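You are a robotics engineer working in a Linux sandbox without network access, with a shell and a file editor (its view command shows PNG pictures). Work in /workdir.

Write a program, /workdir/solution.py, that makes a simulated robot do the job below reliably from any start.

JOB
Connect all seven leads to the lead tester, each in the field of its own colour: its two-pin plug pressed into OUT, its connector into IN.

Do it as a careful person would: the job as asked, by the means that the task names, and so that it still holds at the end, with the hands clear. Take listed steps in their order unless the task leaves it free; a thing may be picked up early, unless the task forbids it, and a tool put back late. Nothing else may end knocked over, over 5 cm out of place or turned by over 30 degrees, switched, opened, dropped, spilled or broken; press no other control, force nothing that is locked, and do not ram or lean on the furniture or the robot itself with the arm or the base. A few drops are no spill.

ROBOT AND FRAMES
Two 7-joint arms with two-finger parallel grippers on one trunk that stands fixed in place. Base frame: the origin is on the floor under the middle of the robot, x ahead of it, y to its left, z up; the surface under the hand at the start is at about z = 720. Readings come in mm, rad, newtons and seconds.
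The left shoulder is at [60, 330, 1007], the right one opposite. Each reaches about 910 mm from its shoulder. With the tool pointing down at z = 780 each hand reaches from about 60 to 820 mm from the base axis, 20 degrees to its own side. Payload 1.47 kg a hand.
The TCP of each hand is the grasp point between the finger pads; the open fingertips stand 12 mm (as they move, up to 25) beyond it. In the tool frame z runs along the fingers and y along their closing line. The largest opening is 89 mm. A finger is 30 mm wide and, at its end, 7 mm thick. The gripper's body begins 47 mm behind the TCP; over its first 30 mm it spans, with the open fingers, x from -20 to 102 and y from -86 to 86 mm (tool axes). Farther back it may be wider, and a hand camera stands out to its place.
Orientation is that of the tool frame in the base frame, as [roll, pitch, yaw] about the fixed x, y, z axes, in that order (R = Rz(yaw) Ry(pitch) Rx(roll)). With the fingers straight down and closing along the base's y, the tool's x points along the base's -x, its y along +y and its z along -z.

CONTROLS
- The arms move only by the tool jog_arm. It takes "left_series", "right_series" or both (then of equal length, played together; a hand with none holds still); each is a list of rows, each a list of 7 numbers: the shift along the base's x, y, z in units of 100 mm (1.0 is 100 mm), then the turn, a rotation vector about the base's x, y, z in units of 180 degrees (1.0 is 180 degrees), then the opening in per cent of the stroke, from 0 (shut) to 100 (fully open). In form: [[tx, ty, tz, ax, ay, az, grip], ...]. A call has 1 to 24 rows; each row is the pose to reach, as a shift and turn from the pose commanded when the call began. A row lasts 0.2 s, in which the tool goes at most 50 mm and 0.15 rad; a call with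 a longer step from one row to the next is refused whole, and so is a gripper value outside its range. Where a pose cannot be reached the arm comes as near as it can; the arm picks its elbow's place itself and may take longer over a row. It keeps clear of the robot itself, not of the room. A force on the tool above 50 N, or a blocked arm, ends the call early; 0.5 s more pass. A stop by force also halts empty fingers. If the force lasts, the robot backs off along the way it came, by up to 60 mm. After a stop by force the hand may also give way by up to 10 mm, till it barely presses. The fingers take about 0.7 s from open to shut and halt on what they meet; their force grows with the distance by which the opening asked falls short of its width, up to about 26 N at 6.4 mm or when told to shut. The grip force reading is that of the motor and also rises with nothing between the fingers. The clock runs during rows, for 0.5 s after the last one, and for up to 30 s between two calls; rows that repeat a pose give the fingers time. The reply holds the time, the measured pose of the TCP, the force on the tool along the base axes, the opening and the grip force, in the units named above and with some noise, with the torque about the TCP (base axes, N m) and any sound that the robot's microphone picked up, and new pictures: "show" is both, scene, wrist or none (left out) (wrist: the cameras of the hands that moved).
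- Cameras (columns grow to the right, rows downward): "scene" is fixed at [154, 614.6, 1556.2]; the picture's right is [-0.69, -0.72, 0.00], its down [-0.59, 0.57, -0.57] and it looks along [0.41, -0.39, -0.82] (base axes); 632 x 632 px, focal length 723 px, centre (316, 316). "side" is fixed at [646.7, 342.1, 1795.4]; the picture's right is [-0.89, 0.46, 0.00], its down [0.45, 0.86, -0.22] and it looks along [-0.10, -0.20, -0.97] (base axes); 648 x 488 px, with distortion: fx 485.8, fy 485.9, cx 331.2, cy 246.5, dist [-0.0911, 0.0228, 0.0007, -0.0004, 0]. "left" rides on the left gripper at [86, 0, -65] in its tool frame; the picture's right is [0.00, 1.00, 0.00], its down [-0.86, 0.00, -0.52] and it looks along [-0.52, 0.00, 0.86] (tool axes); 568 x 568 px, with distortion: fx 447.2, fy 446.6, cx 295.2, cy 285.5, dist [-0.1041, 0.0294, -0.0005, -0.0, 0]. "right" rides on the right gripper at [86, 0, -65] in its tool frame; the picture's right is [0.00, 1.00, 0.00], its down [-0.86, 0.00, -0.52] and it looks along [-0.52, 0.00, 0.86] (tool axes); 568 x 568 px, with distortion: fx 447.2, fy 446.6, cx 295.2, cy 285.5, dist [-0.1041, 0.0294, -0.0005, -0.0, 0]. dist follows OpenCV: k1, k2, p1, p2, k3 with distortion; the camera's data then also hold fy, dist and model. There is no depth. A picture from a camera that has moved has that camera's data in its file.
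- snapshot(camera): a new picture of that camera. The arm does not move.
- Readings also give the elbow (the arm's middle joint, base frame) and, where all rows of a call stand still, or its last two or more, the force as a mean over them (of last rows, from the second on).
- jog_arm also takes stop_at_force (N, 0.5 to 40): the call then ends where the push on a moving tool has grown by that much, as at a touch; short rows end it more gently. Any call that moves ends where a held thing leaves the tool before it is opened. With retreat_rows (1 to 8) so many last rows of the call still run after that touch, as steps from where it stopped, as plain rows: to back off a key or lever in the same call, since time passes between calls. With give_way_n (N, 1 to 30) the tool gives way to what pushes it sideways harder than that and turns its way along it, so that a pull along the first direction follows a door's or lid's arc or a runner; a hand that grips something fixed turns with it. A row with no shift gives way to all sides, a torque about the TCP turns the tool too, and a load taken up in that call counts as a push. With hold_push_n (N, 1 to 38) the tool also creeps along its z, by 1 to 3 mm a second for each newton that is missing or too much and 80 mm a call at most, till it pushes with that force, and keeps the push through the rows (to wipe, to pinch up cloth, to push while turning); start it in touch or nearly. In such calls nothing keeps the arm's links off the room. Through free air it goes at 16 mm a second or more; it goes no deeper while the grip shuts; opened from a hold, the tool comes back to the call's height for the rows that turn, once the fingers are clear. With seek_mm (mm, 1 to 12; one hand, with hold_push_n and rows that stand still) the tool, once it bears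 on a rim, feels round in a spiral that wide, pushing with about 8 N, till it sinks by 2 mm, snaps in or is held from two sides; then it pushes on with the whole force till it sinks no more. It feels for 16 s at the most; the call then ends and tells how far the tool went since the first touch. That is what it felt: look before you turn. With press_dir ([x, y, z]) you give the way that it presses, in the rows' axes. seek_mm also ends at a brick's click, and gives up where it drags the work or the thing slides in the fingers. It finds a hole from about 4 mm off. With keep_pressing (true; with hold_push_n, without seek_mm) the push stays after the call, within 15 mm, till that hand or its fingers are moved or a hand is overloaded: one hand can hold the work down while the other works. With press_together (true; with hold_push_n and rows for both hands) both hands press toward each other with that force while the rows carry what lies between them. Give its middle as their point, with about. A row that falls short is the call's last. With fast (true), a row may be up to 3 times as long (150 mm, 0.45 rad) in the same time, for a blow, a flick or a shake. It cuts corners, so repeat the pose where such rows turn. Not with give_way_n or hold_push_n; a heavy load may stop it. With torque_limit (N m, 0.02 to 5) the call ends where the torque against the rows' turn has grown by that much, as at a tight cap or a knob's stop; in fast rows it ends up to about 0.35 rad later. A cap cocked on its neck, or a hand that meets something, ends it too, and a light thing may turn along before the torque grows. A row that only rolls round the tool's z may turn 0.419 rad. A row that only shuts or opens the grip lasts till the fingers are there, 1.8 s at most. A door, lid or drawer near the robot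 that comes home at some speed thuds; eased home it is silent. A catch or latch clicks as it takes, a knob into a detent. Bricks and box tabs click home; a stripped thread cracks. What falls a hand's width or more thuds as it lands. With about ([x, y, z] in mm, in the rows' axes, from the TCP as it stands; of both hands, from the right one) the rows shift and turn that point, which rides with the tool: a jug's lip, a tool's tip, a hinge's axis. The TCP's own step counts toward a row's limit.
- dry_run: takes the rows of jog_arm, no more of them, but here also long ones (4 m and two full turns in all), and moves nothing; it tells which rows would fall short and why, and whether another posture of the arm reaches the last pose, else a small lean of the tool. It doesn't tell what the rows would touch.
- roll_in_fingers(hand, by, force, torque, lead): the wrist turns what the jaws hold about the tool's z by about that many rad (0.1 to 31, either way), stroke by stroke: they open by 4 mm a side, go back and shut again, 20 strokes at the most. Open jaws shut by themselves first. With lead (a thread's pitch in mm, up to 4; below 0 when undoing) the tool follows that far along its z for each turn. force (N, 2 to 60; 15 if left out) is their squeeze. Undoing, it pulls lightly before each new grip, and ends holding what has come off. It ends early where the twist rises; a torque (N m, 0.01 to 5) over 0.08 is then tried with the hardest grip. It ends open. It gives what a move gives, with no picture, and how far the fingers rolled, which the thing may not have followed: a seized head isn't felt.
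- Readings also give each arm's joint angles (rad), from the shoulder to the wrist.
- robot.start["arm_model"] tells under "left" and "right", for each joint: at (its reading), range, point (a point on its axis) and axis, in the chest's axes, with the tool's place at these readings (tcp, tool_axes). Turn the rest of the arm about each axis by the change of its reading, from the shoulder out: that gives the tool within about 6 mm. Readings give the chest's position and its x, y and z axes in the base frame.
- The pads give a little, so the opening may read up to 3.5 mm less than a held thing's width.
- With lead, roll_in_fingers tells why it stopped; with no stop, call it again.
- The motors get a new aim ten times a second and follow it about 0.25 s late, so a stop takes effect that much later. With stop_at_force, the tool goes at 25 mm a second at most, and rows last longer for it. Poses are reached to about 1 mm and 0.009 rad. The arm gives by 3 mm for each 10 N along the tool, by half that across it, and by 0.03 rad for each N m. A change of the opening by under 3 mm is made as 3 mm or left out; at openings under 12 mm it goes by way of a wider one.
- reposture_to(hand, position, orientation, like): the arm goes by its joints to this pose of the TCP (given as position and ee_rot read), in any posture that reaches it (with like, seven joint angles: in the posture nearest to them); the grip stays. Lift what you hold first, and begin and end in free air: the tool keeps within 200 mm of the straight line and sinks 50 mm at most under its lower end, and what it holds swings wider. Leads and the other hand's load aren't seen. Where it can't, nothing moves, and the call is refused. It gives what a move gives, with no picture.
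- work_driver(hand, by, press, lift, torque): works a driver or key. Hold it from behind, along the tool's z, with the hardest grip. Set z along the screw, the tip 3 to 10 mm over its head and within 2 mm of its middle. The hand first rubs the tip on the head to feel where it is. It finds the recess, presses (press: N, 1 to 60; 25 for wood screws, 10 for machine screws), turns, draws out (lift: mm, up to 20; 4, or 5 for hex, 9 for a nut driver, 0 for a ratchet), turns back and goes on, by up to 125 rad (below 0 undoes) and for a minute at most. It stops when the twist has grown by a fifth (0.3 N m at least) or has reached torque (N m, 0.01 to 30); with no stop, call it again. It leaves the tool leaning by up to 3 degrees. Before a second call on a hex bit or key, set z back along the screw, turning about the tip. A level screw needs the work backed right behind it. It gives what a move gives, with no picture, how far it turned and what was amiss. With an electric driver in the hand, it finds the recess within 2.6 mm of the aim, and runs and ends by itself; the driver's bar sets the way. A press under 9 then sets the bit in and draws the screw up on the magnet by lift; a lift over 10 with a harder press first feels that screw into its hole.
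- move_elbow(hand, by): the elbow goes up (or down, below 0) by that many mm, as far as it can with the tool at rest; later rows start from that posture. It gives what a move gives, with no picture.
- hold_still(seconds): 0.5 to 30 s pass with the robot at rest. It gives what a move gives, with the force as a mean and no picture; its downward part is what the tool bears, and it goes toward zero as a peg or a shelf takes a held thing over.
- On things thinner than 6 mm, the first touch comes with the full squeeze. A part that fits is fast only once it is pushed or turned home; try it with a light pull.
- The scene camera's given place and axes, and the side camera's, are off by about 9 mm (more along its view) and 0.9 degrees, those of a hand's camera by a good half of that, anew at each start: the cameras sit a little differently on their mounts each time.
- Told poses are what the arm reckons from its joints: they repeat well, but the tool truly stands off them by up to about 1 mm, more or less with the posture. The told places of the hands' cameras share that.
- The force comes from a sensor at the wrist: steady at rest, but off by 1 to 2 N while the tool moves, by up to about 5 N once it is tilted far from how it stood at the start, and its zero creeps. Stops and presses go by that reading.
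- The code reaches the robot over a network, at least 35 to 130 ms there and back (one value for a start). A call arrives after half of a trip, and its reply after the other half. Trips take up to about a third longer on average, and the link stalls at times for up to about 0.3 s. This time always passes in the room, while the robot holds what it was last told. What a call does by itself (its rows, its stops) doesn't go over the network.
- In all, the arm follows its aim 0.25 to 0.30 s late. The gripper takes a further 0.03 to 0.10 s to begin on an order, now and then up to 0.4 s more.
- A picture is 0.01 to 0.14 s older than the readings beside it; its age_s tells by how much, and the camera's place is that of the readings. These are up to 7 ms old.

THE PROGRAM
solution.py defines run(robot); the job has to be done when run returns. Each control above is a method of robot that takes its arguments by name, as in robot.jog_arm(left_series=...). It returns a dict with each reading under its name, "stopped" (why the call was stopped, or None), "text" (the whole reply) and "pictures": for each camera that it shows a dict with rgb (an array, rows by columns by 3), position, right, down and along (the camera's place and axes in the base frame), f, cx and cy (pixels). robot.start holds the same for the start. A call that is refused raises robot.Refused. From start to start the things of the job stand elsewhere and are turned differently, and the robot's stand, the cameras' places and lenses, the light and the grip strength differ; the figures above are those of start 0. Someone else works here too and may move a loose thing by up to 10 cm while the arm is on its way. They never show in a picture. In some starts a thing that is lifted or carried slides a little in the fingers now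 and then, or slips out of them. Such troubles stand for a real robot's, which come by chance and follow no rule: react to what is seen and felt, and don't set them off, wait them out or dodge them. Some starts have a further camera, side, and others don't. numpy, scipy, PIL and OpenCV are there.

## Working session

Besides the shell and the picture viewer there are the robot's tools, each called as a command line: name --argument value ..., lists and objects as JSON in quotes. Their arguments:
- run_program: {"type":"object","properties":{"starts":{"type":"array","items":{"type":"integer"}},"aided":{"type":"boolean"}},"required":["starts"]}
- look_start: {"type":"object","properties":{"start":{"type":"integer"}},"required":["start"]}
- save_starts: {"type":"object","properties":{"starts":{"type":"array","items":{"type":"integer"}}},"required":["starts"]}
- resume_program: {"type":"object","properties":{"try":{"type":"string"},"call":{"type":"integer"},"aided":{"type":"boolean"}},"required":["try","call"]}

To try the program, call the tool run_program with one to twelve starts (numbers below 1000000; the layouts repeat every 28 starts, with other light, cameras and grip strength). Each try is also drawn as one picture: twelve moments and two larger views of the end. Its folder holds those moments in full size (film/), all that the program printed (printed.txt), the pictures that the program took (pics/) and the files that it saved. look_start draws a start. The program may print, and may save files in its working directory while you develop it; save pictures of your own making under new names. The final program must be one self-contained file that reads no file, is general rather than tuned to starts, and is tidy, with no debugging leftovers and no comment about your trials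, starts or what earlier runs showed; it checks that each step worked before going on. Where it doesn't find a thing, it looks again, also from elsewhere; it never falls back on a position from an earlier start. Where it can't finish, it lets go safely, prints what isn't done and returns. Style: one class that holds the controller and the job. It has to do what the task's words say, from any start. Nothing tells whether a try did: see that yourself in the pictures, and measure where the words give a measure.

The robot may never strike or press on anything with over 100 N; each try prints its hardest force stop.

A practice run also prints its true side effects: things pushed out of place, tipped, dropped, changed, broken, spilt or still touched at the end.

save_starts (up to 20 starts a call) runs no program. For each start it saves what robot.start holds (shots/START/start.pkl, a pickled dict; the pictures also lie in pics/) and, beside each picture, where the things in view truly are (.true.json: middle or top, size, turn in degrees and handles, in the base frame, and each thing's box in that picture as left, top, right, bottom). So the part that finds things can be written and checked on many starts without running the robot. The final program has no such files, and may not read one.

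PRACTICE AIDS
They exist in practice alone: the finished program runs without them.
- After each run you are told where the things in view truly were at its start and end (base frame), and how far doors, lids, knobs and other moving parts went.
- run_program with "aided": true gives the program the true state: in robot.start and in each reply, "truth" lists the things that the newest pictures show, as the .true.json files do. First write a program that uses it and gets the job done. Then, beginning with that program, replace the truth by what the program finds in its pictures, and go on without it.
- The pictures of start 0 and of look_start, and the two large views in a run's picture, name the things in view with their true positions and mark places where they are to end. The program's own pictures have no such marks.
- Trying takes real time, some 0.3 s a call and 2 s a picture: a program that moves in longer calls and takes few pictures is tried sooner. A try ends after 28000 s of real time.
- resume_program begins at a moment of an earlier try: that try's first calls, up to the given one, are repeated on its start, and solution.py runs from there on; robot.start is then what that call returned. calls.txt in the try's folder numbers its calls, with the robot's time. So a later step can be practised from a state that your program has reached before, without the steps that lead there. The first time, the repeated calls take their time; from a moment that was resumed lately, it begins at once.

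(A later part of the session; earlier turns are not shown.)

```bash
cd /workdir && wc -l src/*.py && cat src/a_geom.py src/a_hand.py src/b_tester.py src/c_arm.py
```

```text
  145 src/a_geom.py
   68 src/a_hand.py
  159 src/b_tester.py
  156 src/c_arm.py
   54 src/d_parts.py
  227 src/e_see.py
   53 src/f_room.py
   77 src/g_grips.py
  732 src/h_job.py
 1671 total
import functools
import itertools

import numpy as np
import cv2
from scipy.optimize import least_squares
from scipy.spatial.transform import Rotation

X, Y, Z = np.eye(3)
HANDS = ('left', 'right')
SIDE = {'left': 1, 'right': -1}
OPEN = 88.9
DOWN = np.diag([-1.0, 1.0, -1.0])
TABLE = 720.0


# ---------------------------------------------------------------- geometry
# A pose is a 4 x 4 matrix in mm.

def turn(vector):
    return cv2.Rodrigues(np.asarray(vector, float))[0]


def turn_vector(matrix):
    return Rotation.from_matrix(matrix[:3, :3]).as_rotvec()


def pose(position=(0, 0, 0), axes=np.eye(3)):
    out = np.eye(4)
    out[:3, :3], out[:3, 3] = axes, position
    return out


def inverse(T):
    return pose(-T[:3, :3].T @ T[:3, 3], T[:3, :3].T)


def apply(T, points):
    return np.asarray(points, float) @ T[:3, :3].T + T[:3, 3]


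def shifted(T, by):
    return pose(T[:3, 3] + by, T[:3, :3])


def small_move(six):
    return pose(six[:3], turn(six[3:6]))


def flat_pose(x, y, z, yaw):
    return pose((x, y, z), turn(Z * yaw))


def yaw_of(T):
    return np.arctan2(T[1, 0], T[0, 0])


def unit(vector):
    return vector / max(np.linalg.norm(vector), 1e-9)


def distance(A, B):
    """How far two poses are apart: mm and rad."""
    return np.linalg.norm(A[:3, 3] - B[:3, 3]), np.linalg.norm(turn_vector(A @ inverse(B)))


def is_near(A, B, mm, rad):
    return bool((np.array(distance(A, B)) < (mm, rad)).all())


# ---------------------------------------------------------------- cameras
# A view is a dict: a hand camera's picture freed of distortion, the camera's pose as told and as calibrated,
# and the mask of the pixels that are blind (outside the picture or on the fingers).

SIZE, FOCUS = 640, 447.0
LENS = np.array([[FOCUS, 0, SIZE / 2], [0, FOCUS, SIZE / 2], [0, 0, 1]])
RAYS = (np.stack([*np.meshgrid(np.arange(SIZE), np.arange(SIZE)), np.ones((SIZE, SIZE))], -1)
        @ np.linalg.inv(LENS).T).astype(np.float32)
CAMERA = np.array([86.0, 0.0, -65.0])


def make_view(picture, hand, tool, gap, mount):
    u, _, vt = np.linalg.svd(np.array([picture[k] for k in ('right', 'down', 'along')], float).T)
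    lens = np.array([[picture['f'], 0, picture['cx']], [0, picture.get('fy', picture['f']), picture['cy']], [0, 0, 1]])
    places = cv2.initUndistortRectifyMap(lens, np.array(picture.get('dist', np.zeros(5)), float), None, LENS,
                                         (SIZE, SIZE), cv2.CV_32FC2)[0]
    rgb = np.ascontiguousarray(picture['rgb'])
    view = {'rgb': cv2.remap(rgb, places, None, cv2.INTER_CUBIC, borderMode=cv2.BORDER_REPLICATE),
            'outside': ((places < 1) | (places > np.array(rgb.shape[1::-1]) - 2)).any(-1),
            'told': pose(picture['position'], u @ vt), 'hand': hand, 'tool': tool, 'gap': gap}
    return mounted(view, mount)


def mounted(view, mount):
    """Sets the camera's pose, and what follows from it, for a correction of its mount."""
    view['pose'] = view['told'] @ mount
    fingers = covered(view, *(apply(view['tool'], block) for block in finger_blocks(view['gap'])))
    view['blind'] = cv2.dilate(fingers, np.ones((11, 11), np.uint8)) | view['outside']
    view['blind'][[0, -1]] = view['blind'][:, [0, -1]] = 1
    return view


def project(camera, points):
    q = apply(inverse(camera), points)
    return np.clip(q[..., :2] / np.maximum(q[..., 2:], 5.0), -9, 9) * FOCUS + SIZE / 2


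def covered(view, *bodies):
    """Mask of the pixels that show these convex bodies (each a set of points in the base frame)."""
    mask = np.zeros((SIZE, SIZE), np.uint8)
    for points in bodies:
        cv2.fillConvexPoly(mask, cv2.convexHull(np.round(project(view['pose'], points)).astype(np.int32)), 1)
    return mask


def open_sight(view, pixels):
    return sample(view['blind'], pixels) == 0


def sample(image, pixels):
    pixels = pixels.astype(np.float32)
    return cv2.remap(image, pixels[..., 0], pixels[..., 1], cv2.INTER_LINEAR, borderMode=cv2.BORDER_REPLICATE)


def grid(x0, x1, y0, y1, step):
    """Points of a plane's patch; rows run along x and columns along y."""
    x, y = np.meshgrid(np.arange(x0, x1 + step / 2, step), np.arange(y0, y1 + step / 2, step), indexing='ij')
    return np.stack([x, y, np.zeros_like(x)], -1)


def box_points(half_x, half_y, z0, z1, step):
    """A list of points that fill a box."""
    return (grid(-half_x, half_x, -half_y, half_y, step)[:, :, None] + Z * np.arange(z0, z1 + 1, step)[:, None]).reshape(-1, 3)


def peak(score):
    """Place (row, column; between the cells) and height of a map's maximum."""
    at = np.array(np.unravel_index(np.argmax(score), score.shape))
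    fine = at.astype(float)
    for axis, step in enumerate(np.eye(2, dtype=int)):
        if 0 < at[axis] < score.shape[axis] - 1:
            a, b, c = score[tuple(at - step)], score[tuple(at)], score[tuple(at + step)]
            fine[axis] += 0.5 * (a - c) / min(a - 2 * b + c, -1e-9)
    return fine, float(score[tuple(at)])


# ---------------------------------------------------------------- the hand

def other(hand):
    return HANDS[1 - HANDS.index(hand)]


def tip_length(gap):
    """How far the fingertips stand beyond the TCP at an opening."""
    return 12.0 + np.sqrt(55.0 ** 2 - (gap / 2 - 9.0) ** 2) - 42.0


def box_corners(x0, x1, y0, y1, z0, z1):
    return np.array([(x, y, z) for x in (x0, x1) for y in (y0, y1) for z in (z0, z1)], float)


def finger_blocks(gap):
    """Convex blocks (tool frame) that hold the fingers and their links."""
    tip, half = tip_length(gap), gap / 2
    blocks = [box_corners(-15, 15, half, half + 7, tip - 45, tip),
              box_corners(-13, 13, half, half + 14, tip - 50, tip - 14),
              np.vstack([box_corners(-14, 14, half, half + 22, tip - 50, tip - 36),
                         box_corners(-14, 14, half, half + 42, tip - 66, tip - 56)])]
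    return blocks + [block * (1, -1, 1) for block in blocks]


def box_edges(x0, x1, y0, y1, z0, z1, step):
    """Points along the edges of a box."""
    corners = box_corners(x0, x1, y0, y1, z0, z1)
    return np.unique(np.vstack([np.linspace(a, b, int(np.abs(a - b).max() / step) + 2)
                                for a in corners for b in corners if (a < b).sum() == 1 and (a == b).sum() == 2]), axis=0)


@functools.lru_cache(None)
def hand_balls(gap):
    """Balls (x, y, z, radius; tool frame) that outline the hand at an opening, with a margin."""
    tip, half = tip_length(gap), gap / 2
    finger = [(box_edges(-15, 15, half, half + 7, tip - 14, tip, 11), 0),
              (box_edges(-13, 13, half, half + 14, tip - 36, tip - 14, 14), 1),
              (box_edges(-14, 14, half + 10, half + 22, tip - 48, tip - 36, 30), 2),
              (box_edges(-14, 14, 30, 53 + 0.75 * half + 4, tip - 72, tip - 58, 20), 3)]
    pieces = finger + [(points * (1, -1, 1), radius) for points, radius in finger] + [
        (box_edges(-20, 20, -52, 52, -75, -47, 22), 4), (box_edges(-38, 38, -45, 45, -185, -85, 35), 5),
        (box_edges(-55, -30, -25, 25, -118, -78, 26), 4), (box_edges(66, 108, -16, 16, -100, -60, 22), 6)]
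    return np.vstack([np.c_[points, np.full(len(points), radius)] for points, radius in pieces])


def hand_at(tool, gap):
    balls = hand_balls(round(gap))
    return np.c_[apply(tool, balls[:, :3]), balls[:, 3]]


def lowest(balls):
    return (balls[:, 2] - balls[:, 3]).min()


def facing(heading, lean=0.0):
    """Tool axes with the camera on the side of a heading and the fingers leaning that way."""
    return turn(Z * (heading - np.pi)) @ DOWN @ turn(Y * lean)


def looking_at(place, direction, reach, heading):
    """Tool pose whose camera sees a place along a direction, from reach mm away and clear of the fingers."""
    line = np.array([-np.sin(0.38), 0.0, np.cos(0.38)])
    axes = facing(heading)
    axis = np.cross(axes @ line, direction)
    axes = turn(unit(axis) * np.arcsin(np.linalg.norm(axis))) @ axes
    return pose(place - direction * reach - axes @ CAMERA, axes)

# ---------------------------------------------------------------- the tester
# Its frame lies on its top at the middle field's OUT: x away from the IN row, y along the row.

FIELDS = ('grey', 'green', 'brown', 'blue', 'white', 'red', 'black')
FIELD_PAINT = {'grey': (150, 150, 152), 'green': (50, 135, 70), 'brown': (110, 62, 42), 'blue': (50, 95, 180),
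               'white': (235, 235, 230), 'red': (195, 45, 42), 'black': (42, 42, 45)}
PITCH = 48.0
IN_ROW = -56.0
PIN_OFFSET = 9.5
TESTER_HEIGHT = 55.0
TESTER_NEAR, TESTER_FAR, TESTER_END = -82.0, 34.0, 178.0


def socket_place(colour, kind):
    return np.array([0.0 if kind == 'plug' else IN_ROW, PITCH * (FIELDS.index(colour) - 3), 0.0])


def opening_places():
    """Middles of the 21 openings: per field the two holes of OUT, then IN."""
    return np.array([socket_place(colour, kind) + side * PIN_OFFSET * Y for colour in FIELDS
                     for kind, side in (('plug', -1), ('plug', 1), ('connector', 0))])


OPENINGS = opening_places()


def panel_picture(points):
    """Colours of the tester's top at points of its frame."""
    x, y = points[..., 0], points[..., 1]
    index = np.clip(np.round(y / PITCH) + 3, 0, 6).astype(int)
    side = np.abs(y - PITCH * (index - 3))
    out = np.full(x.shape + (3,), 205.0, np.float32)
    field = (side < 21.5) & (x > -75) & (x < 18.5)
    out[field] = np.array([FIELD_PAINT[c] for c in FIELDS])[index[field]]
    out[((side < 17) & (np.abs(x) < 10)) | ((side < 14) & (np.abs(x - IN_ROW) < 9))] = 215
    out[(np.hypot(side - PIN_OFFSET, x) < 2.65) | ((side < 9) & (np.abs(x - IN_ROW) < 4.75))] = 30
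    return out


def contrast(rgb):
    """Brightness and two colour differences, on a logarithmic scale."""
    r, g, b = np.moveaxis(np.log(rgb.astype(np.float32) + 12), -1, 0)
    return np.stack([(r + g + b) / 3, r - g, b - (r + g) / 2], -1)


def find_tester(views, step=3.0):
    """Rough pose of the tester and how well its panel matches (up to 1)."""
    plane = grid(250, 980, -480, 640, step) + Z * (TABLE + TESTER_HEIGHT)
    top, weight = np.zeros(plane.shape, np.float32), np.zeros(plane.shape[:2], np.float32)
    for view in views:
        pixels = project(view['pose'], plane)
        seen = open_sight(view, pixels) / np.linalg.norm(plane - view['pose'][:3, 3], axis=-1).astype(np.float32)
        better = seen > weight
        top[better] = sample(contrast(cv2.GaussianBlur(view['rgb'], (0, 0), 1.2)), pixels)[better]
        weight = np.maximum(weight, seen)
    top[weight == 0] = np.median(top[weight > 0], axis=0)
    top -= cv2.GaussianBlur(top, (0, 0), 30 / step)
    patch = grid(-150, 150, -201, 201, step)
    middle = X * (TESTER_NEAR + TESTER_FAR) / 2
    best = (-1.0, None)
    for yaw in np.radians(np.arange(-40, 41, 2.0)):
        local = patch @ turn(Z * yaw) + middle
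        mask = ((np.abs(local[..., 0] - middle[0]) < 54) & (np.abs(local[..., 1]) < 174)).astype(np.float32)
        model = cv2.GaussianBlur(contrast(panel_picture(local)), (0, 0), 0.6)
        model = (model - model[mask > 0].mean(0)) * mask[..., None]
        power = cv2.matchTemplate((top ** 2).sum(-1), mask, cv2.TM_CCORR)
        score = cv2.matchTemplate(top, model, cv2.TM_CCORR) / np.sqrt((power + 20) * (model ** 2).sum())
        at, height = peak(score)
        if height > best[0]:
            place = plane[0, 0] - patch[0, 0] + np.append(at * step, 0)
            best = (height, pose(place, turn(Z * yaw)) @ pose(-middle))
    return best[1], best[0]


def panel_shows(view, tester):
    """Does a view show the panel at a pose, rather than beside it or not at all?"""
    points = grid(-80, 32, -176, 176, 2)
    colours, model, scores = contrast(view['rgb']), contrast(panel_picture(points)), []
    for shift in (0 * X, 7 * Y, -7 * Y, *np.outer((-50, -25, -7, 7, 25, 50), X)):
        pixels = project(view['pose'], apply(tester, points + shift))
        shown = open_sight(view, pixels)
        a, b = (c[shown] - c[shown].sum(0) / (shown.sum() + 1) for c in (sample(colours, pixels), model))
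        scores.append((a * b).sum() / np.sqrt((a * a).sum() * (b * b).sum() + 100))
    return scores[0] >= max(0.3, *scores)


def opening_template(half_x, half_y, step, is_pocket):
    fine = grid(-half_x - step * 0.375, half_x + step * 0.375, -half_y - step * 0.375, half_y + step * 0.375, step / 4)
    x, y = fine[..., 0], fine[..., 1]
    dark = (np.abs(x) < 4.75) & (np.abs(y) < 9) if is_pocket else np.hypot(x, y) < 2.65
    return cv2.GaussianBlur(cv2.resize(1 - dark.astype(np.float32), None, fx=0.25, fy=0.25,
                                       interpolation=cv2.INTER_AREA), (0, 0), 0.5 / step)


def see_openings(view, tester, reach):
    """Indices and pixels of the openings that show unhidden within reach (mm) of where they are expected."""
    step = 0.25
    grey = cv2.cvtColor(view['rgb'], cv2.COLOR_RGB2GRAY).astype(np.float32)
    found = {}
    for is_pocket, half_x, half_y in ((False, 5.5, 5.5), (True, 7.5, 12.0)):
        template = opening_template(half_x, half_y, step, is_pocket)
        patch = grid(-half_x - reach, half_x + reach, -half_y - reach, half_y + reach, step)
        for index, place in enumerate(OPENINGS):
            if (index % 3 == 2) != is_pocket:
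                continue
            corners = project(view['pose'], apply(tester, place + grid(-6, 6, -6, 6, 12)))
            if not open_sight(view, corners).all():
                continue
            image = sample(grey, project(view['pose'], apply(tester, place + patch)))
            at, height = peak(cv2.matchTemplate(image, template, cv2.TM_CCOEFF_NORMED))
            offset = np.append(at * step - reach, 0)
            if height > 0.85 and np.abs(offset).max() < reach - step:
                found[index] = project(view['pose'], apply(tester, place + offset))
    order = sorted(found)
    return np.array(order, int), np.array([found[k] for k in order]).reshape(-1, 2)


def fit_tester(view, tester, indices, pixels, freedom):
    """The tester's pose that explains the seen openings; freedom: how far each of its 6 values may stray."""
    def misfit(six):
        moved = tester @ small_move(six * freedom)
        return np.append((project(view['pose'], apply(moved, OPENINGS[indices])) - pixels).ravel() / 0.3, six)
    fit = least_squares(misfit, np.zeros(6), loss='soft_l1')
    errors = np.linalg.norm(fit.fun[:-6].reshape(-1, 2), axis=1) * 0.3
    return tester @ small_move(fit.x * freedom), errors


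def track_tester(view, tester, reach=8.0):
    """The tester's pose in one view and the openings that agree with it, or None."""
    for reach, freedom in ((reach, (9, 9, 2, 0.005, 0.005, 0.04)), (2.5, (3, 3, 3, 0.01, 0.01, 0.02))):
        indices, pixels = see_openings(view, tester, reach)
        if len(indices) < 3:
            return None
        tester, errors = fit_tester(view, tester, indices, pixels, np.array(freedom))
    good = errors < 1.5
    return (tester, indices[good], pixels[good]) if good.sum() >= 3 else None


def calibrate(sightings, tester):
    """Fit the cameras' mounts and the tester's pose to sightings: (view, indices, pixels)."""
    mount_spread = np.array([5, 5, 5, 0.01, 0.01, 0.01])
    arm_spread = np.array([0.4, 0.4, 0.4, 0.001, 0.001, 0.001])

    def unpack(values):
        found = flat_pose(*(tester[:2, 3] + values[:2]), TABLE + TESTER_HEIGHT + values[2] * 3,
                          yaw_of(tester) + values[3] * 0.01)
        return found, {hand: small_move(values[4 + 6 * k:10 + 6 * k] * mount_spread) for k, hand in enumerate(HANDS)}

    def misfit(values):
        found, mounts = unpack(values)
        out = [values[2:3], values[4:]]
        for (view, indices, pixels), stray in zip(sightings, values[16:].reshape(-1, 6)):
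            camera = view['told'] @ mounts[view['hand']] @ small_move(stray * arm_spread)
            out.append((project(camera, apply(found, OPENINGS[indices])) - pixels).ravel() / 0.3)
        return np.concatenate(out)

    return unpack(least_squares(misfit, np.zeros(16 + 6 * len(sightings)), loss='soft_l1', f_scale=2.0).x)


# ---------------------------------------------------------------- the arms
# The same joint angles give mirrored postures of the two arms.

PARKED = np.array([-0.55, -1.05, 0.0, 2.35, 0.0, 1.8, -2.0])
SWIVELS = [np.array([0.4 + 0.8 * k, 0.3, -k, 1.7, 0.3 * k, 1.2, -2.0]) for k in (0.0, 0.6, -0.6, 1.2, -1.2)]
TRAVEL_HEIGHT = TABLE + 280
GENTLE = (16.0, 0.09)


def arm_chain(start, hand):
    """The arm's joints and tool in the base frame, at the joint readings 'at'."""
    model = start['arm_model'][hand]
    chest = pose(start['chest position'], np.array(start['chest axes'], float).T)
    axes = np.array([unit(chest[:3, :3] @ a) for a in np.array(model['axis'], float)])
    cross = np.array([np.cross(np.eye(3), a) for a in axes])
    return {'at': np.array(model['at']), 'range': np.array(model['range']), 'axes': axes,
            'cross': cross, 'square': cross @ cross, 'points': apply(chest, model['point']),
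            'tool': chest @ pose(model['tcp'], np.array(model['tool_axes'], float).T)}


def arm_at(chain, joints):
    """Tool pose, and a point on and the direction of each joint's axis."""
    change = (joints - chain['at'])[:, None, None]
    turns = np.eye(3) + np.sin(change) * chain['cross'] + (1 - np.cos(change)) * chain['square']
    R, t, points, axes = np.eye(3), np.zeros(3), [], []
    for point, axis, own in zip(chain['points'], chain['axes'], turns):
        points.append(R @ point + t)
        axes.append(R @ axis)
        R = R @ own
        t = points[-1] - R @ point
    return pose(t, R) @ chain['tool'], np.array(points), np.array(axes)


def follow(chain, joints, goal):
    """Joints after the arm has followed its aim to a nearby pose, the tool's pose, and the joints' places and axes."""
    low, high = chain['range'].T
    at, points, axes = arm_at(chain, joints)
    for _ in range(3):
        error = np.append((goal[:3, 3] - at[:3, 3]) / 1000, cv2.Rodrigues(goal[:3, :3] @ at[:3, :3].T)[0])
        if error @ error < 1e-7:
            break
        lever = (at[:3, 3] - points) / 1000
        jacobian = np.hstack([axes[:, [1, 2, 0]] * lever[:, [2, 0, 1]] - axes[:, [2, 0, 1]] * lever[:, [1, 2, 0]], axes]).T
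        for _ in range(2):
            change = jacobian.T @ np.linalg.solve(jacobian @ jacobian.T + 2e-4 * np.eye(6), error)
            beyond = (joints + change < low) | (joints + change > high)
            if not beyond.any():
                break
            jacobian = jacobian * ~beyond
        joints = np.clip(joints + change, low, high)
        at, points, axes = arm_at(chain, joints)
    return joints, at, (points, axes)


def step_count(start, target, step, swing):
    return int(np.ceil(max(*np.divide(distance(start, target), (step, swing)), 0.5)))


def between(start, target, share):
    return pose(start[:3, 3] + (target - start)[:3, 3] * share, turn(turn_vector(target @ inverse(start)) * share) @ start[:3, :3])


def steps(start, targets, step=45.0, swing=0.14):
    """Poses along straight lines from the start through the targets, at most step mm and swing rad apart."""
    return [at[0] for at in joint_steps([start], [[target] for target in targets], step, swing)]


def joint_steps(starts, stages, step=45.0, swing=0.14):
    """The same for tools that move together; each stage has a target for each of them."""
    path = []
    for targets in stages:
        count = max(step_count(*ends, step, swing) for ends in zip(starts, targets))
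        path += [[between(*ends, k / count) for ends in zip(starts, targets)] for k in range(1, count + 1)]
        starts = targets
    return path


def link_balls(points, axes):
    """Balls (x, y, z, radius) that hold the arm's links, from the places and axes of its joints."""
    wrist = points[4]
    forearm, knuckle = wrist + axes[4] * ((points[3] - wrist) @ axes[4]), points[6] + axes[6] * ((wrist - points[6]) @ axes[6])
    places = [np.linspace(points[0], points[2], 5), np.linspace(forearm, wrist, 7), np.linspace(knuckle, points[6], 3)]
    places += [middle + np.outer((-1, 1), axis) * 50 for middle, axis in
               ((points[2], axes[3]), (points[3], axes[3]), (forearm, axes[3]), (wrist, axes[5] * 0.8))]
    return np.c_[np.vstack(places), [65] * 5 + [55] * 7 + [50] * 3 + [58] * 6 + [52] * 2]


def arm_blocks(chain, joints, gap):
    """Blocks round an arm and its hand."""
    tool, points, axes = arm_at(chain, joints)
    half = 58 + 0.4 * gap
    return [block(tool, -20, 20, -gap / 2 - 25, gap / 2 + 25, -47, 27), block(tool, -55, 112, -half, half, -190, -40),
            *(block(pose(ball[:3]), *np.tile((-0.9 * ball[3], 0.9 * ball[3]), 3)) for ball in link_balls(points, axes))]


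def posture_near(chain, joints, goal):
    """Joints that put the tool at a pose, found from a starting posture; None where that fails."""
    endless = dict(chain, range=chain['range'] * np.array([1, 1, 1, 1, 1, 1, 9])[:, None])
    at = arm_at(chain, joints)[0]
    for aim in steps(at, [goal], 150, 0.4) + [goal]:
        joints, at, _ = follow(endless, joints, aim)
    joints = np.append(joints[:6], (joints[6] + np.pi) % (2 * np.pi) - np.pi)
    return joints if has_arrived(chain, joints, at, goal) else None


def has_arrived(chain, joints, at, goal):
    """Is the tool at its goal, with some travel left in every joint and a bend in the elbow?"""
    low, high = chain['range'].T
    return (np.abs(at - goal)[:3].max() < 1.5 and np.abs(at - goal)[:3, :3].max() < 0.01
            and (joints > low + 0.05).all() and (joints < high - 0.05).all() and joints[3] > 0.65)


def rehearse(chain, joints, legs):
    """The joints after some legs, each (targets, opening, obstacles); None where the arm can't follow or would touch."""
    start = arm_at(chain, joints)[0]
    for targets, gap, obstacles in legs:
        for goal in steps(start, targets):
            before = joints
            joints, at, links = follow(chain, joints, goal)
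            if (not has_arrived(chain, joints, at, goal) or np.abs(joints - before).max() > 0.5
                    or clearance(np.vstack([hand_at(goal, gap), link_balls(*links)]), obstacles) < 0):
                return None
        start = targets[-1]
    return joints


def rehearse_together(chains, joints, gaps, stages, obstacles):
    """The same for both arms at once, which also have to keep clear of each other."""
    joints = list(joints)
    for goals in joint_steps([arm_at(*arm)[0] for arm in zip(chains, joints)], stages, *GENTLE):
        for k in (0, 1):
            others = packed(obstacles + arm_blocks(chains[1 - k], joints[1 - k], gaps[1 - k]))
            joints[k] = rehearse(chains[k], joints[k], [([goals[k]], gaps[k], others)])
            if joints[k] is None:
                return None
    return joints


def raised(chain, tool, gap):
    """The pose over a tool pose from which the hand can travel above everything on the table."""
    return in_reach(chain, shifted(tool, Z * max(TRAVEL_HEIGHT - lowest(hand_at(tool, gap)), 0)))


def stretch(chain, tool):
    """The distance from the shoulder to the wrist that a tool pose needs."""
    x, y, z = apply(inverse(tool), chain['points'][0])
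    return np.hypot(np.hypot(x, y) - 76, z + 247)


def in_reach(chain, tool):
    """A pose, drawn toward the shoulder as far as the arm's length asks."""
    inward = unit((chain['points'][0] - tool[:3, 3]) * (1, 1, 0))
    while stretch(chain, tool) > 625:
        tool = shifted(tool, 10 * inward)
    return tool
```

```bash
cd /workdir && sed -n 1,380p src/h_job.py
```

```text
# ---------------------------------------------------------------- the job
# One hand lifts a lead by an end and the other takes the end that hangs down. The plug goes in, then the connector.
# The fields are done from right to left, and each cord's slack is left on the side that is done.

class Setback(Exception):
    """A step didn't work."""


class LeadJob:
    def __init__(self, robot):
        self.robot, self.now = robot, robot.start
        self.chains = {hand: arm_chain(robot.start, hand) for hand in HANDS}
        self.openings = {hand: OPEN for hand in HANDS}
        self.mounts = {hand: np.eye(4) for hand in HANDS}
        self.whites = {}
        self.tester, self.tester_known = None, False
        self.room = walls(560)
        self.loose = {}
        self.guesses = {}
        self.recent = {}
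        self.held = {}
        self.failed_picks = []
        self.seated = set()

    # ------------------------------------------------------------ controls

    def tool(self, hand):
        return pose(self.now[hand + '_position'], Rotation.from_euler('xyz', self.now[hand + '_ee_rot']).as_matrix())

    def joints(self, hand):
        return np.array(self.now[hand + '_joint angles'])

    def gap(self, hand):
        return self.now[hand + '_finger_gap']

    def drive(self, hands, stages, step=45.0, swing=0.14, rest=0, **options):
        """Takes tools along straight lines through stages of targets; returns why they were stopped, or None."""
        path = joint_steps([self.tool(hand) for hand in hands], stages, step, swing)
        path += path[-1:] * rest
        for first in range(0, len(path), 22):
            series = {}
            for hand, goals in zip(hands, zip(*path[first:first + 22])):
                start = self.tool(hand)
                series[hand + '_series'] = np.array([[*(goal - start)[:3, 3] / 100, *turn_vector(goal @ inverse(start)) / np.pi,
                                                      100 * self.openings[hand] / OPEN] for goal in goals]).tolist()
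            self.now = self.robot.jog_arm(**series, **options)
            if self.now['stopped']:
                return self.now['stopped']
        return None

    def move(self, hand, *targets, opening=None, **options):
        if opening is not None:
            self.openings[hand] = opening
        return self.drive([hand], [[target] for target in targets or [self.tool(hand)]], **options)

    def go(self, hand, *targets, **options):
        stopped = self.move(hand, *targets, **options)
        if stopped:
            raise Setback(stopped)

    def reposture(self, hand, goal, joints):
        try:
            self.now = self.robot.reposture_to(hand=hand, position=goal[:3, 3].tolist(), like=joints.tolist(),
                                               orientation=Rotation.from_matrix(goal[:3, :3]).as_euler('xyz').tolist())
        except self.robot.Refused:
            return False
        return not self.now['stopped']

    def picture(self, hand):
        return self.robot.snapshot(camera=hand)['pictures'][hand]

    def look(self, hand):
        view = make_view(self.picture(hand), hand, self.tool(hand), self.gap(hand), self.mounts[hand])
        return classify(view, self.tester, self.whites[hand]) if self.whites else view

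    # ------------------------------------------------------------ getting about

    def parked(self, hand):
        return arm_at(self.chains[hand], PARKED)[0]

    def solids(self, hand, without=None):
        """Blocks round all that this hand may not touch."""
        blocks = list(self.room)
        if hand:
            mate = other(hand)
            blocks += arm_blocks(self.chains[mate], *((self.joints(mate), 28) if mate in self.held else (PARKED, OPEN)))
        if self.tester is not None:
            blocks.append(block(self.tester, TESTER_NEAR - 3, TESTER_FAR + 3, -TESTER_END - 3, TESTER_END + 3, -TESTER_HEIGHT, 0))
        blocks += [part_block(end[1], part) for end, part in self.loose.items() if end != without]
        return blocks + [part_block(end[1], upright(self.tester, *end, SEATED[end[1]])) for end in self.seated if end != without]

    def cords(self):
        """Blocks round the room that cords may take up."""
        blocks = [block(np.eye(4), 180, 1500, -1500, 1500, 0, TABLE + 70)]
        for colour in {colour for colour, _ in self.seated}:
            blocks.append(block(self.tester @ pose(socket_place(colour, 'plug')), -110, 70, -90, 70, 0, 150))
        for hand in self.held:
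            blocks.append(block(self.tool(hand), -80, -10, -60, 60, 0, 350))
        return blocks

    def ways(self, hand, goal, legs):
        """Ways of the empty hand to a pose from which the legs can be run.

        Each is (targets, posture): the posture, if any, is taken by the joints at the second target."""
        chain, gap, solids = self.chains[hand], self.openings[hand], self.solids(hand)
        near, wide = packed(solids), packed(solids + self.cords())
        up, over = raised(chain, self.tool(hand), gap), raised(chain, goal, gap)
        for way in ([([goal], gap, wide)], [([up], gap, near), ([over], gap, wide), ([goal], gap, near)]):
            joints = rehearse(chain, self.joints(hand), way)
            if joints is not None and abs(joints[2]) < 0.7 and rehearse(chain, joints, legs) is not None:
                yield [targets[0] for targets, _, _ in way], None
        for swivel in SWIVELS:
            posture = posture_near(chain, swivel, over)
            if posture is not None and rehearse(chain, posture, [([over, goal], gap, near)] + legs) is not None:
                yield [up, over, goal], posture

    def visit(self, hand, goal, legs=()):
        """Brings the empty hand to a pose from which the legs can be run; False where there is no way."""
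        for targets, posture in self.ways(hand, goal, list(legs)):
            self.park(other(hand))
            if posture is not None:
                self.rise(hand)
                if not self.reposture(hand, targets[1], posture):
                    self.park(hand)
                    if not self.reposture(hand, targets[1], posture):
                        continue
            self.go(hand, *(targets if posture is None else [goal]))
            return True
        return False

    def run_any(self, hand, routes, step=45.0, swing=0.14, **options):
        """Runs the first of some routes that the arm can follow without touching anything; False if there is none."""
        solids = packed(self.solids(hand))
        for route in routes:
            legs = [(steps(self.tool(hand), route, step, swing), self.gap(hand), solids)]
            if rehearse(self.chains[hand], self.joints(hand), legs) is not None:
                self.go(hand, *route, step=step, swing=swing, **options)
                return True
        return False

    def run_together(self, stages, unplayed=0):
        """Moves both hands through stages, each a target for each hand, if the arms can; the last ones are only rehearsed."""
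        stages = [[stage[hand] for hand in HANDS] for stage in stages]
        if not rehearse_together([self.chains[hand] for hand in HANDS], [self.joints(hand) for hand in HANDS], (28, 28),
                                 stages, self.solids(None)):
            return False
        stopped = self.drive(HANDS, stages[:len(stages) - unplayed], *GENTLE, stop_at_force=12)
        if stopped:
            raise Setback(stopped)
        return True

    def rise(self, hand):
        up = raised(self.chains[hand], self.tool(hand), self.openings[hand])
        if distance(up, self.tool(hand))[0] > 8:
            self.go(hand, up)

    def straighten(self, hand):
        """Raises the elbow over the line from the shoulder to the wrist; the tool keeps its pose."""
        if abs(self.joints(hand)[2]) > 0.35:
            self.now = self.robot.move_elbow(hand=hand, by=300)

    def is_out(self, hand):
        return distance(self.parked(hand), self.tool(hand))[0] > 15

    def park(self, hand):
        if self.is_out(hand) and hand not in self.held:
            self.rise(hand)
            if not self.reposture(hand, self.parked(hand), PARKED):
                self.go(hand, self.parked(hand))

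    def handy(self, place):
        """The hand to look at a place with: the one that is out already, if it is not too far."""
        return min(HANDS, key=lambda hand: np.linalg.norm(place - self.chains[hand]['points'][0]) - 150 * self.is_out(hand))

    def view_of(self, hand, place, direction, reach):
        """A view of a place along a direction, or None where the hand can't take one."""
        heading = yaw_of(self.tool(hand))
        for change in np.radians((0, 35, -35, 70, -70, 110, -110, 180)):
            goal = looking_at(place, unit(np.array(direction, float)), reach, heading + change)
            if any(posture is None for _, posture in itertools.islice(self.ways(hand, goal, []), 1)):
                self.visit(hand, goal)
                return self.look(hand)
        goal = looking_at(place, unit(np.array(direction, float)), reach, np.pi + SIDE[hand] * 0.7)
        return self.look(hand) if self.visit(hand, goal) else None

    # ------------------------------------------------------------ taking stock

    def survey(self):
        views = []
        for hand in HANDS:
            for x, y, lean in ((380, 300, 0), (520, 290, -0.17), (520, 60, -0.17), (370, 60, 0)):
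                place = (x, SIDE[hand] * y + (40 if y < 100 else 0), 1060)
                if self.visit(hand, pose(place, facing(np.pi + SIDE[hand] * 0.44, lean))):
                    views.append(self.look(hand))
        return views

    def take_stock(self):
        views = self.survey()
        self.tester, match = find_tester(views)
        if match < 0.3:
            raise Setback('the tester is not in sight')
        close = []
        for hand in HANDS[::-1]:
            place = apply(self.tester, (-28, SIDE[hand] * 70, 0))
            for heading, lean, reach in ((10, 0, 260), (10, -35, 200), (60, 25, 200), (100, 50, 190)):
                axes = facing(np.pi + SIDE[hand] * np.radians(heading), np.radians(lean))
                if self.visit(hand, pose(place - axes @ (CAMERA + reach * np.array([-0.34, 0, 0.94])), axes)):
                    close.append(self.look(hand))
        for reach in (14.0, 5.0):
            tracks = [(view, track_tester(view, self.tester, reach)) for view in views + close]
            self.tester, self.mounts = calibrate([(view, *track[1:]) for view, track in tracks if track], self.tester)
            for view in views + close:
                mounted(view, self.mounts[view['hand']])
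        self.whites = {hand: np.median([white for view in views + close if view['hand'] == hand
                                        for white in panel_white(view, self.tester)], axis=0) for hand in HANDS}
        views = [classify(view, self.tester, self.whites[view['hand']]) for view in views]
        for colour in FIELDS:
            self.find_lead(views, colour)
        _, left, things = map_table(views, self.tester, self.loose.values())
        self.room = walls(left) + things
        self.tester_known = True

    def find_lead(self, views, colour):
        """Notes where the ends of a lead lie flat on the table."""
        plane = grid(240, 980, -520, 680, 4).reshape(-1, 3) + Z * (TABLE + 8)
        known = []
        for end in self.free_ends(colour):
            sights = [sight(view, colour, known) for view in views]
            fits = [fit_part(sights, end[1], place, 'lying') for place in lumps(sights, plane, 4)]
            best = max(fits, key=lambda fit: fit['likeness'], default=None)
            self.loose.pop(end, None)
            if best and best['likeness'] > 0.3:
                self.loose[end], self.guesses[colour] = best['pose'], best['pose'][:3, 3]
                known.append((end[1], best['pose']))

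    # ------------------------------------------------------------ finding a lead

    def free_ends(self, colour):
        return [(colour, kind) for kind in PIECES if (colour, kind) not in self.seated]

    def known_ends(self, colour):
        """The kinds and poses of a lead's ends that are seated or held."""
        return ([(kind, upright(self.tester, colour, kind, SEATED[kind])) for kind in PIECES if (colour, kind) in self.seated]
                + [(hold['end'][1], self.tool(hand) @ inverse(hold['grip'])) for hand, hold in self.held.items()])

    def look_closely(self, colour, place):
        """Looks from two sides for a lead's ends at a place, and notes those that are there."""
        hand = self.handy(place)
        views = [self.view_of(hand, place, self.tester[:3, :3] @ (0.25, side * 0.45, -1), 280)
                 for side in (SIDE[hand], -SIDE[hand])]
        views, known = [view for view in views if view], self.known_ends(colour)
        for end in self.free_ends(colour):
            for fit in best_fits(views, end, box_points(90, 90, -40, 40, 4) + place, 3, known)[:1]:
                if fit['likeness'] > 0.35:
                    self.loose[end], self.recent[end] = fit['pose'], views
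                    known.append((end[1], fit['pose']))

    def locate(self, colour):
        """Looks for a lead's free ends: where it was last, then all over the table."""
        guess, axes = self.guesses.get(colour, apply(self.tester, -180 * X)), self.tester[:3, :3]
        hand, ends = self.handy(guess), self.free_ends(colour)
        for everywhere in (False, True):
            if everywhere:
                views, room = self.survey(), box_points(370, 600, 8, 120, 7) + (610, 80, TABLE)
            else:
                views = [self.view_of(hand, guess + axes @ (0, side * 70, 0), axes @ (0.2, -side * 0.1, -1), 400)
                         for side in (-SIDE[hand], SIDE[hand])]
                room = box_points(260, 320, 8, 90, 6) + np.append(guess[:2], TABLE)
            views = [view for view in views if view]
            for end in ends:
                for fit in best_fits(views, end, room, 4, self.known_ends(colour))[:2]:
                    if end not in self.loose:
                        self.look_closely(colour, fit['pose'][:3, 3])
            if any(end in self.loose for end in ends):
                return

    # ------------------------------------------------------------ planning how to take an end up

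    def can_seat(self, hand, end, grip):
        return stretch(self.chains[hand], upright(self.tester, *end, SEATED[end[1]]) @ grip) < 638

    def air_holds(self, hand, end):
        """The holds from which a hand can seat an end that it takes where that stands or hangs; the best first."""
        kind = end[1]
        grips = [slanted_grip(np.radians(slant), FINGER_FRONT[kind], -LYING[kind] - 6, WIDTH[kind]) for slant in AIR_SLANTS[kind]]
        return [{'hand': hand, 'end': end, 'grip': grip, 'width': WIDTH[kind], 'seating': self.can_seat(hand, end, grip)}
                for grip in [grip for grip in grips if self.can_seat(hand, end, grip)] or grips]

    def role_cost(self, hand, end):
        """How ill it suits that this hand has this end, and the other hand the other end."""
        plug_hand = hand if end[1] == 'plug' else other(hand)
        return (40 * (not self.air_holds(plug_hand, (end[0], 'plug'))[0]['seating'])
                + 20 * (not self.air_holds(other(plug_hand), (end[0], 'connector'))[0]['seating'])
                + 14 * (plug_hand == 'right' and end[0] != FIELDS[-1]))

    def best_hand(self, end):
        return min(HANDS, key=lambda hand: self.role_cost(hand, end))

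    def picks(self, end, seating):
        """Ways to take a loose end: so that it can be seated, or just so that it can be lifted."""
        kind, part, solids, found = end[1], self.loose[end], packed(self.solids(None, end)), []
        grips, rolls, skews, bite = ((SEATING_GRIPS[kind], (0,), (0,), 12) if seating else
                                     (LIFTING_GRIPS, (0, 8, -8, 15, -15), (0, 15, -15), 4))
        for (rank, (slant, round_part, spin)), roll, skew, face in itertools.product(enumerate(grips), rolls, skews, (0, 180)):
            width, half = (2 * LYING[kind], WIDTH[kind] / 2) if round_part else (WIDTH[kind], LYING[kind])
            askew = rolled(spun(rolled(part, face + round_part), skew), roll)
            for depth in np.arange(-half - 3, half - bite - width / 2 * np.sin(np.radians(abs(roll))), 1.0):
                grip = spun(slanted_grip(np.radians(slant), FINGER_FRONT[kind] + max(20 - abs(slant), 0) / 4, depth, width), spin)
                pick, grip = askew @ grip, rolled(np.eye(4), round_part) @ grip
                hands = [hand for hand in HANDS if stretch(self.chains[hand], pick) < 642
                         and (not seating or self.can_seat(hand, end, grip))]
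                if pick[2, 2] > -0.45 or not hands:
                    break
                if room_for_fingers(pick, width, solids) > 0.9:
                    cost = 0.4 * rank + abs(roll) / 6 + abs(skew) / 6 + (depth + half) / 3 + 6 * (not seating)
                    cost += 8 * sum(is_near(pick, failed, 15, 0.5) for failed in self.failed_picks)
                    found += [{'hand': hand, 'end': end, 'pick': pick, 'width': width, 'grip': grip, 'seating': seating,
                               'cost': cost + stretch(self.chains[hand], pick) / 300} for hand in hands]
                    break
        return sorted(found, key=lambda plan: plan['cost'])

    def in_front(self, y, height):
        """The place at some y and height in the free strip between the robot and the tester."""
        along = apply(inverse(self.tester), (450, y, 0))[1]
        return np.array([np.clip(apply(self.tester, (-185, along, 0))[0], 340, 430), y, TABLE + height])

    def hanging_place(self, holder):
        return self.in_front(SIDE[holder] * 60, 85)

    def beside(self, hand, height):
        return pose(self.in_front(SIDE[hand] * 110, height), facing(INWARD[hand]))

    def hanging_routes(self, hand, start, last):
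        """Routes that lift a lead by one end till it hangs free, and bring it round the seated leads to a last pose."""
        x, y, _ = apply(inverse(self.tester), start[:3, 3])
        places, taken = [start[:3, 3]], [socket_place(*end)[1] for end in self.seated]
        if taken and x > -150:
            beside = min(min(y, min(taken) - 150), max(y, max(taken) + 110), key=lambda beside: abs(beside - y))
            places = apply(self.tester, [(x, beside, 0), (-170, beside, 0)])
        places = [in_reach(self.chains[hand], pose(np.append(place[:2], HANGING), DOWN))[:3, 3] for place in [*places, last[:3, 3]]]
        return [[shifted(start, 50 * Z)] + turning_route(places, yaw_of(start), yaw_of(last), long_way) + [last]
                for long_way in (False, True)]

    def offering_routes(self, hand, start):
        """Routes after which the other end of the lead in this hand hangs at the hanging place."""
        return self.hanging_routes(hand, start, pose(self.hanging_place(hand) + (55, 0, 310), facing(0)))

    def laying_routes(self, hold, start):
        """Routes that bring a held end just over the table in front of the tester, turned so that it is easily taken again."""
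        hand, end, grip = hold['hand'], hold['end'], hold['grip']
        side, hangs = SIDE[self.best_hand(end)], mate_of(end) not in self.seated and other(hand) not in self.held
        if mate_of(end) in self.seated:
            side = SIDE[min(HANDS, key=lambda hand: (not self.air_holds(hand, end)[0]['seating'], hand == 'left'))]
            rows = apply(self.tester, socket_place(*end) - 130 * X)[1] + np.array([0, -50, 50])
        elif hangs:
            others = [apply(part, -back * X) for part in self.loose.values() for back in (0, 60, 120, 170)] + [1000 * X]
            rows = sorted((20, 80, -40, 140), key=lambda y: -min(90, *(
                np.linalg.norm(others - self.in_front(y + side * back, 0), axis=1).min() for back in (-30, 60, 170))))
        else:
            rows = [SIDE[hand] * 110]
        for y, upright_share, away in itertools.product(rows[:3], (0, 1), (1.57, 2.2, 3.0)):
            tip, backward = yaw_of(self.tester) - side * away, grip[0, 0] < 0
            axes = facing(tip + np.pi * backward, (1 - upright_share) * np.arcsin(grip[0, 2]) * (1 - 2 * backward))
            down = pose(self.in_front(y, 25 - lowest(hand_at(pose(axes=axes), hold['width']))), axes)
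            if hangs:
                last = in_reach(self.chains[hand], pose(self.in_front(y + side * 170, 420), facing(yaw_of(down))))
                yield from (route + [down] for route in self.hanging_routes(hand, start, last))
            else:
                yield [shifted(start, Z * max(TABLE + 170 - start[2, 3], 0)), shifted(down, 130 * Z), down]

    def completed(self, plan, routes):
        """The plan with one of the routes to follow the pick, if the arm can run it."""
        hand, width, over = plan['hand'], plan['width'], way_in(plan['pick'], 70)
        solids = packed(self.solids(hand, plan['end']))
        approach = ([plan['pick']], width + 14, solids)
        for route in routes if any(self.ways(hand, over, [approach])) else ():
            legs = [approach, (route, width, solids)]
            if any(self.ways(hand, over, legs)):
```

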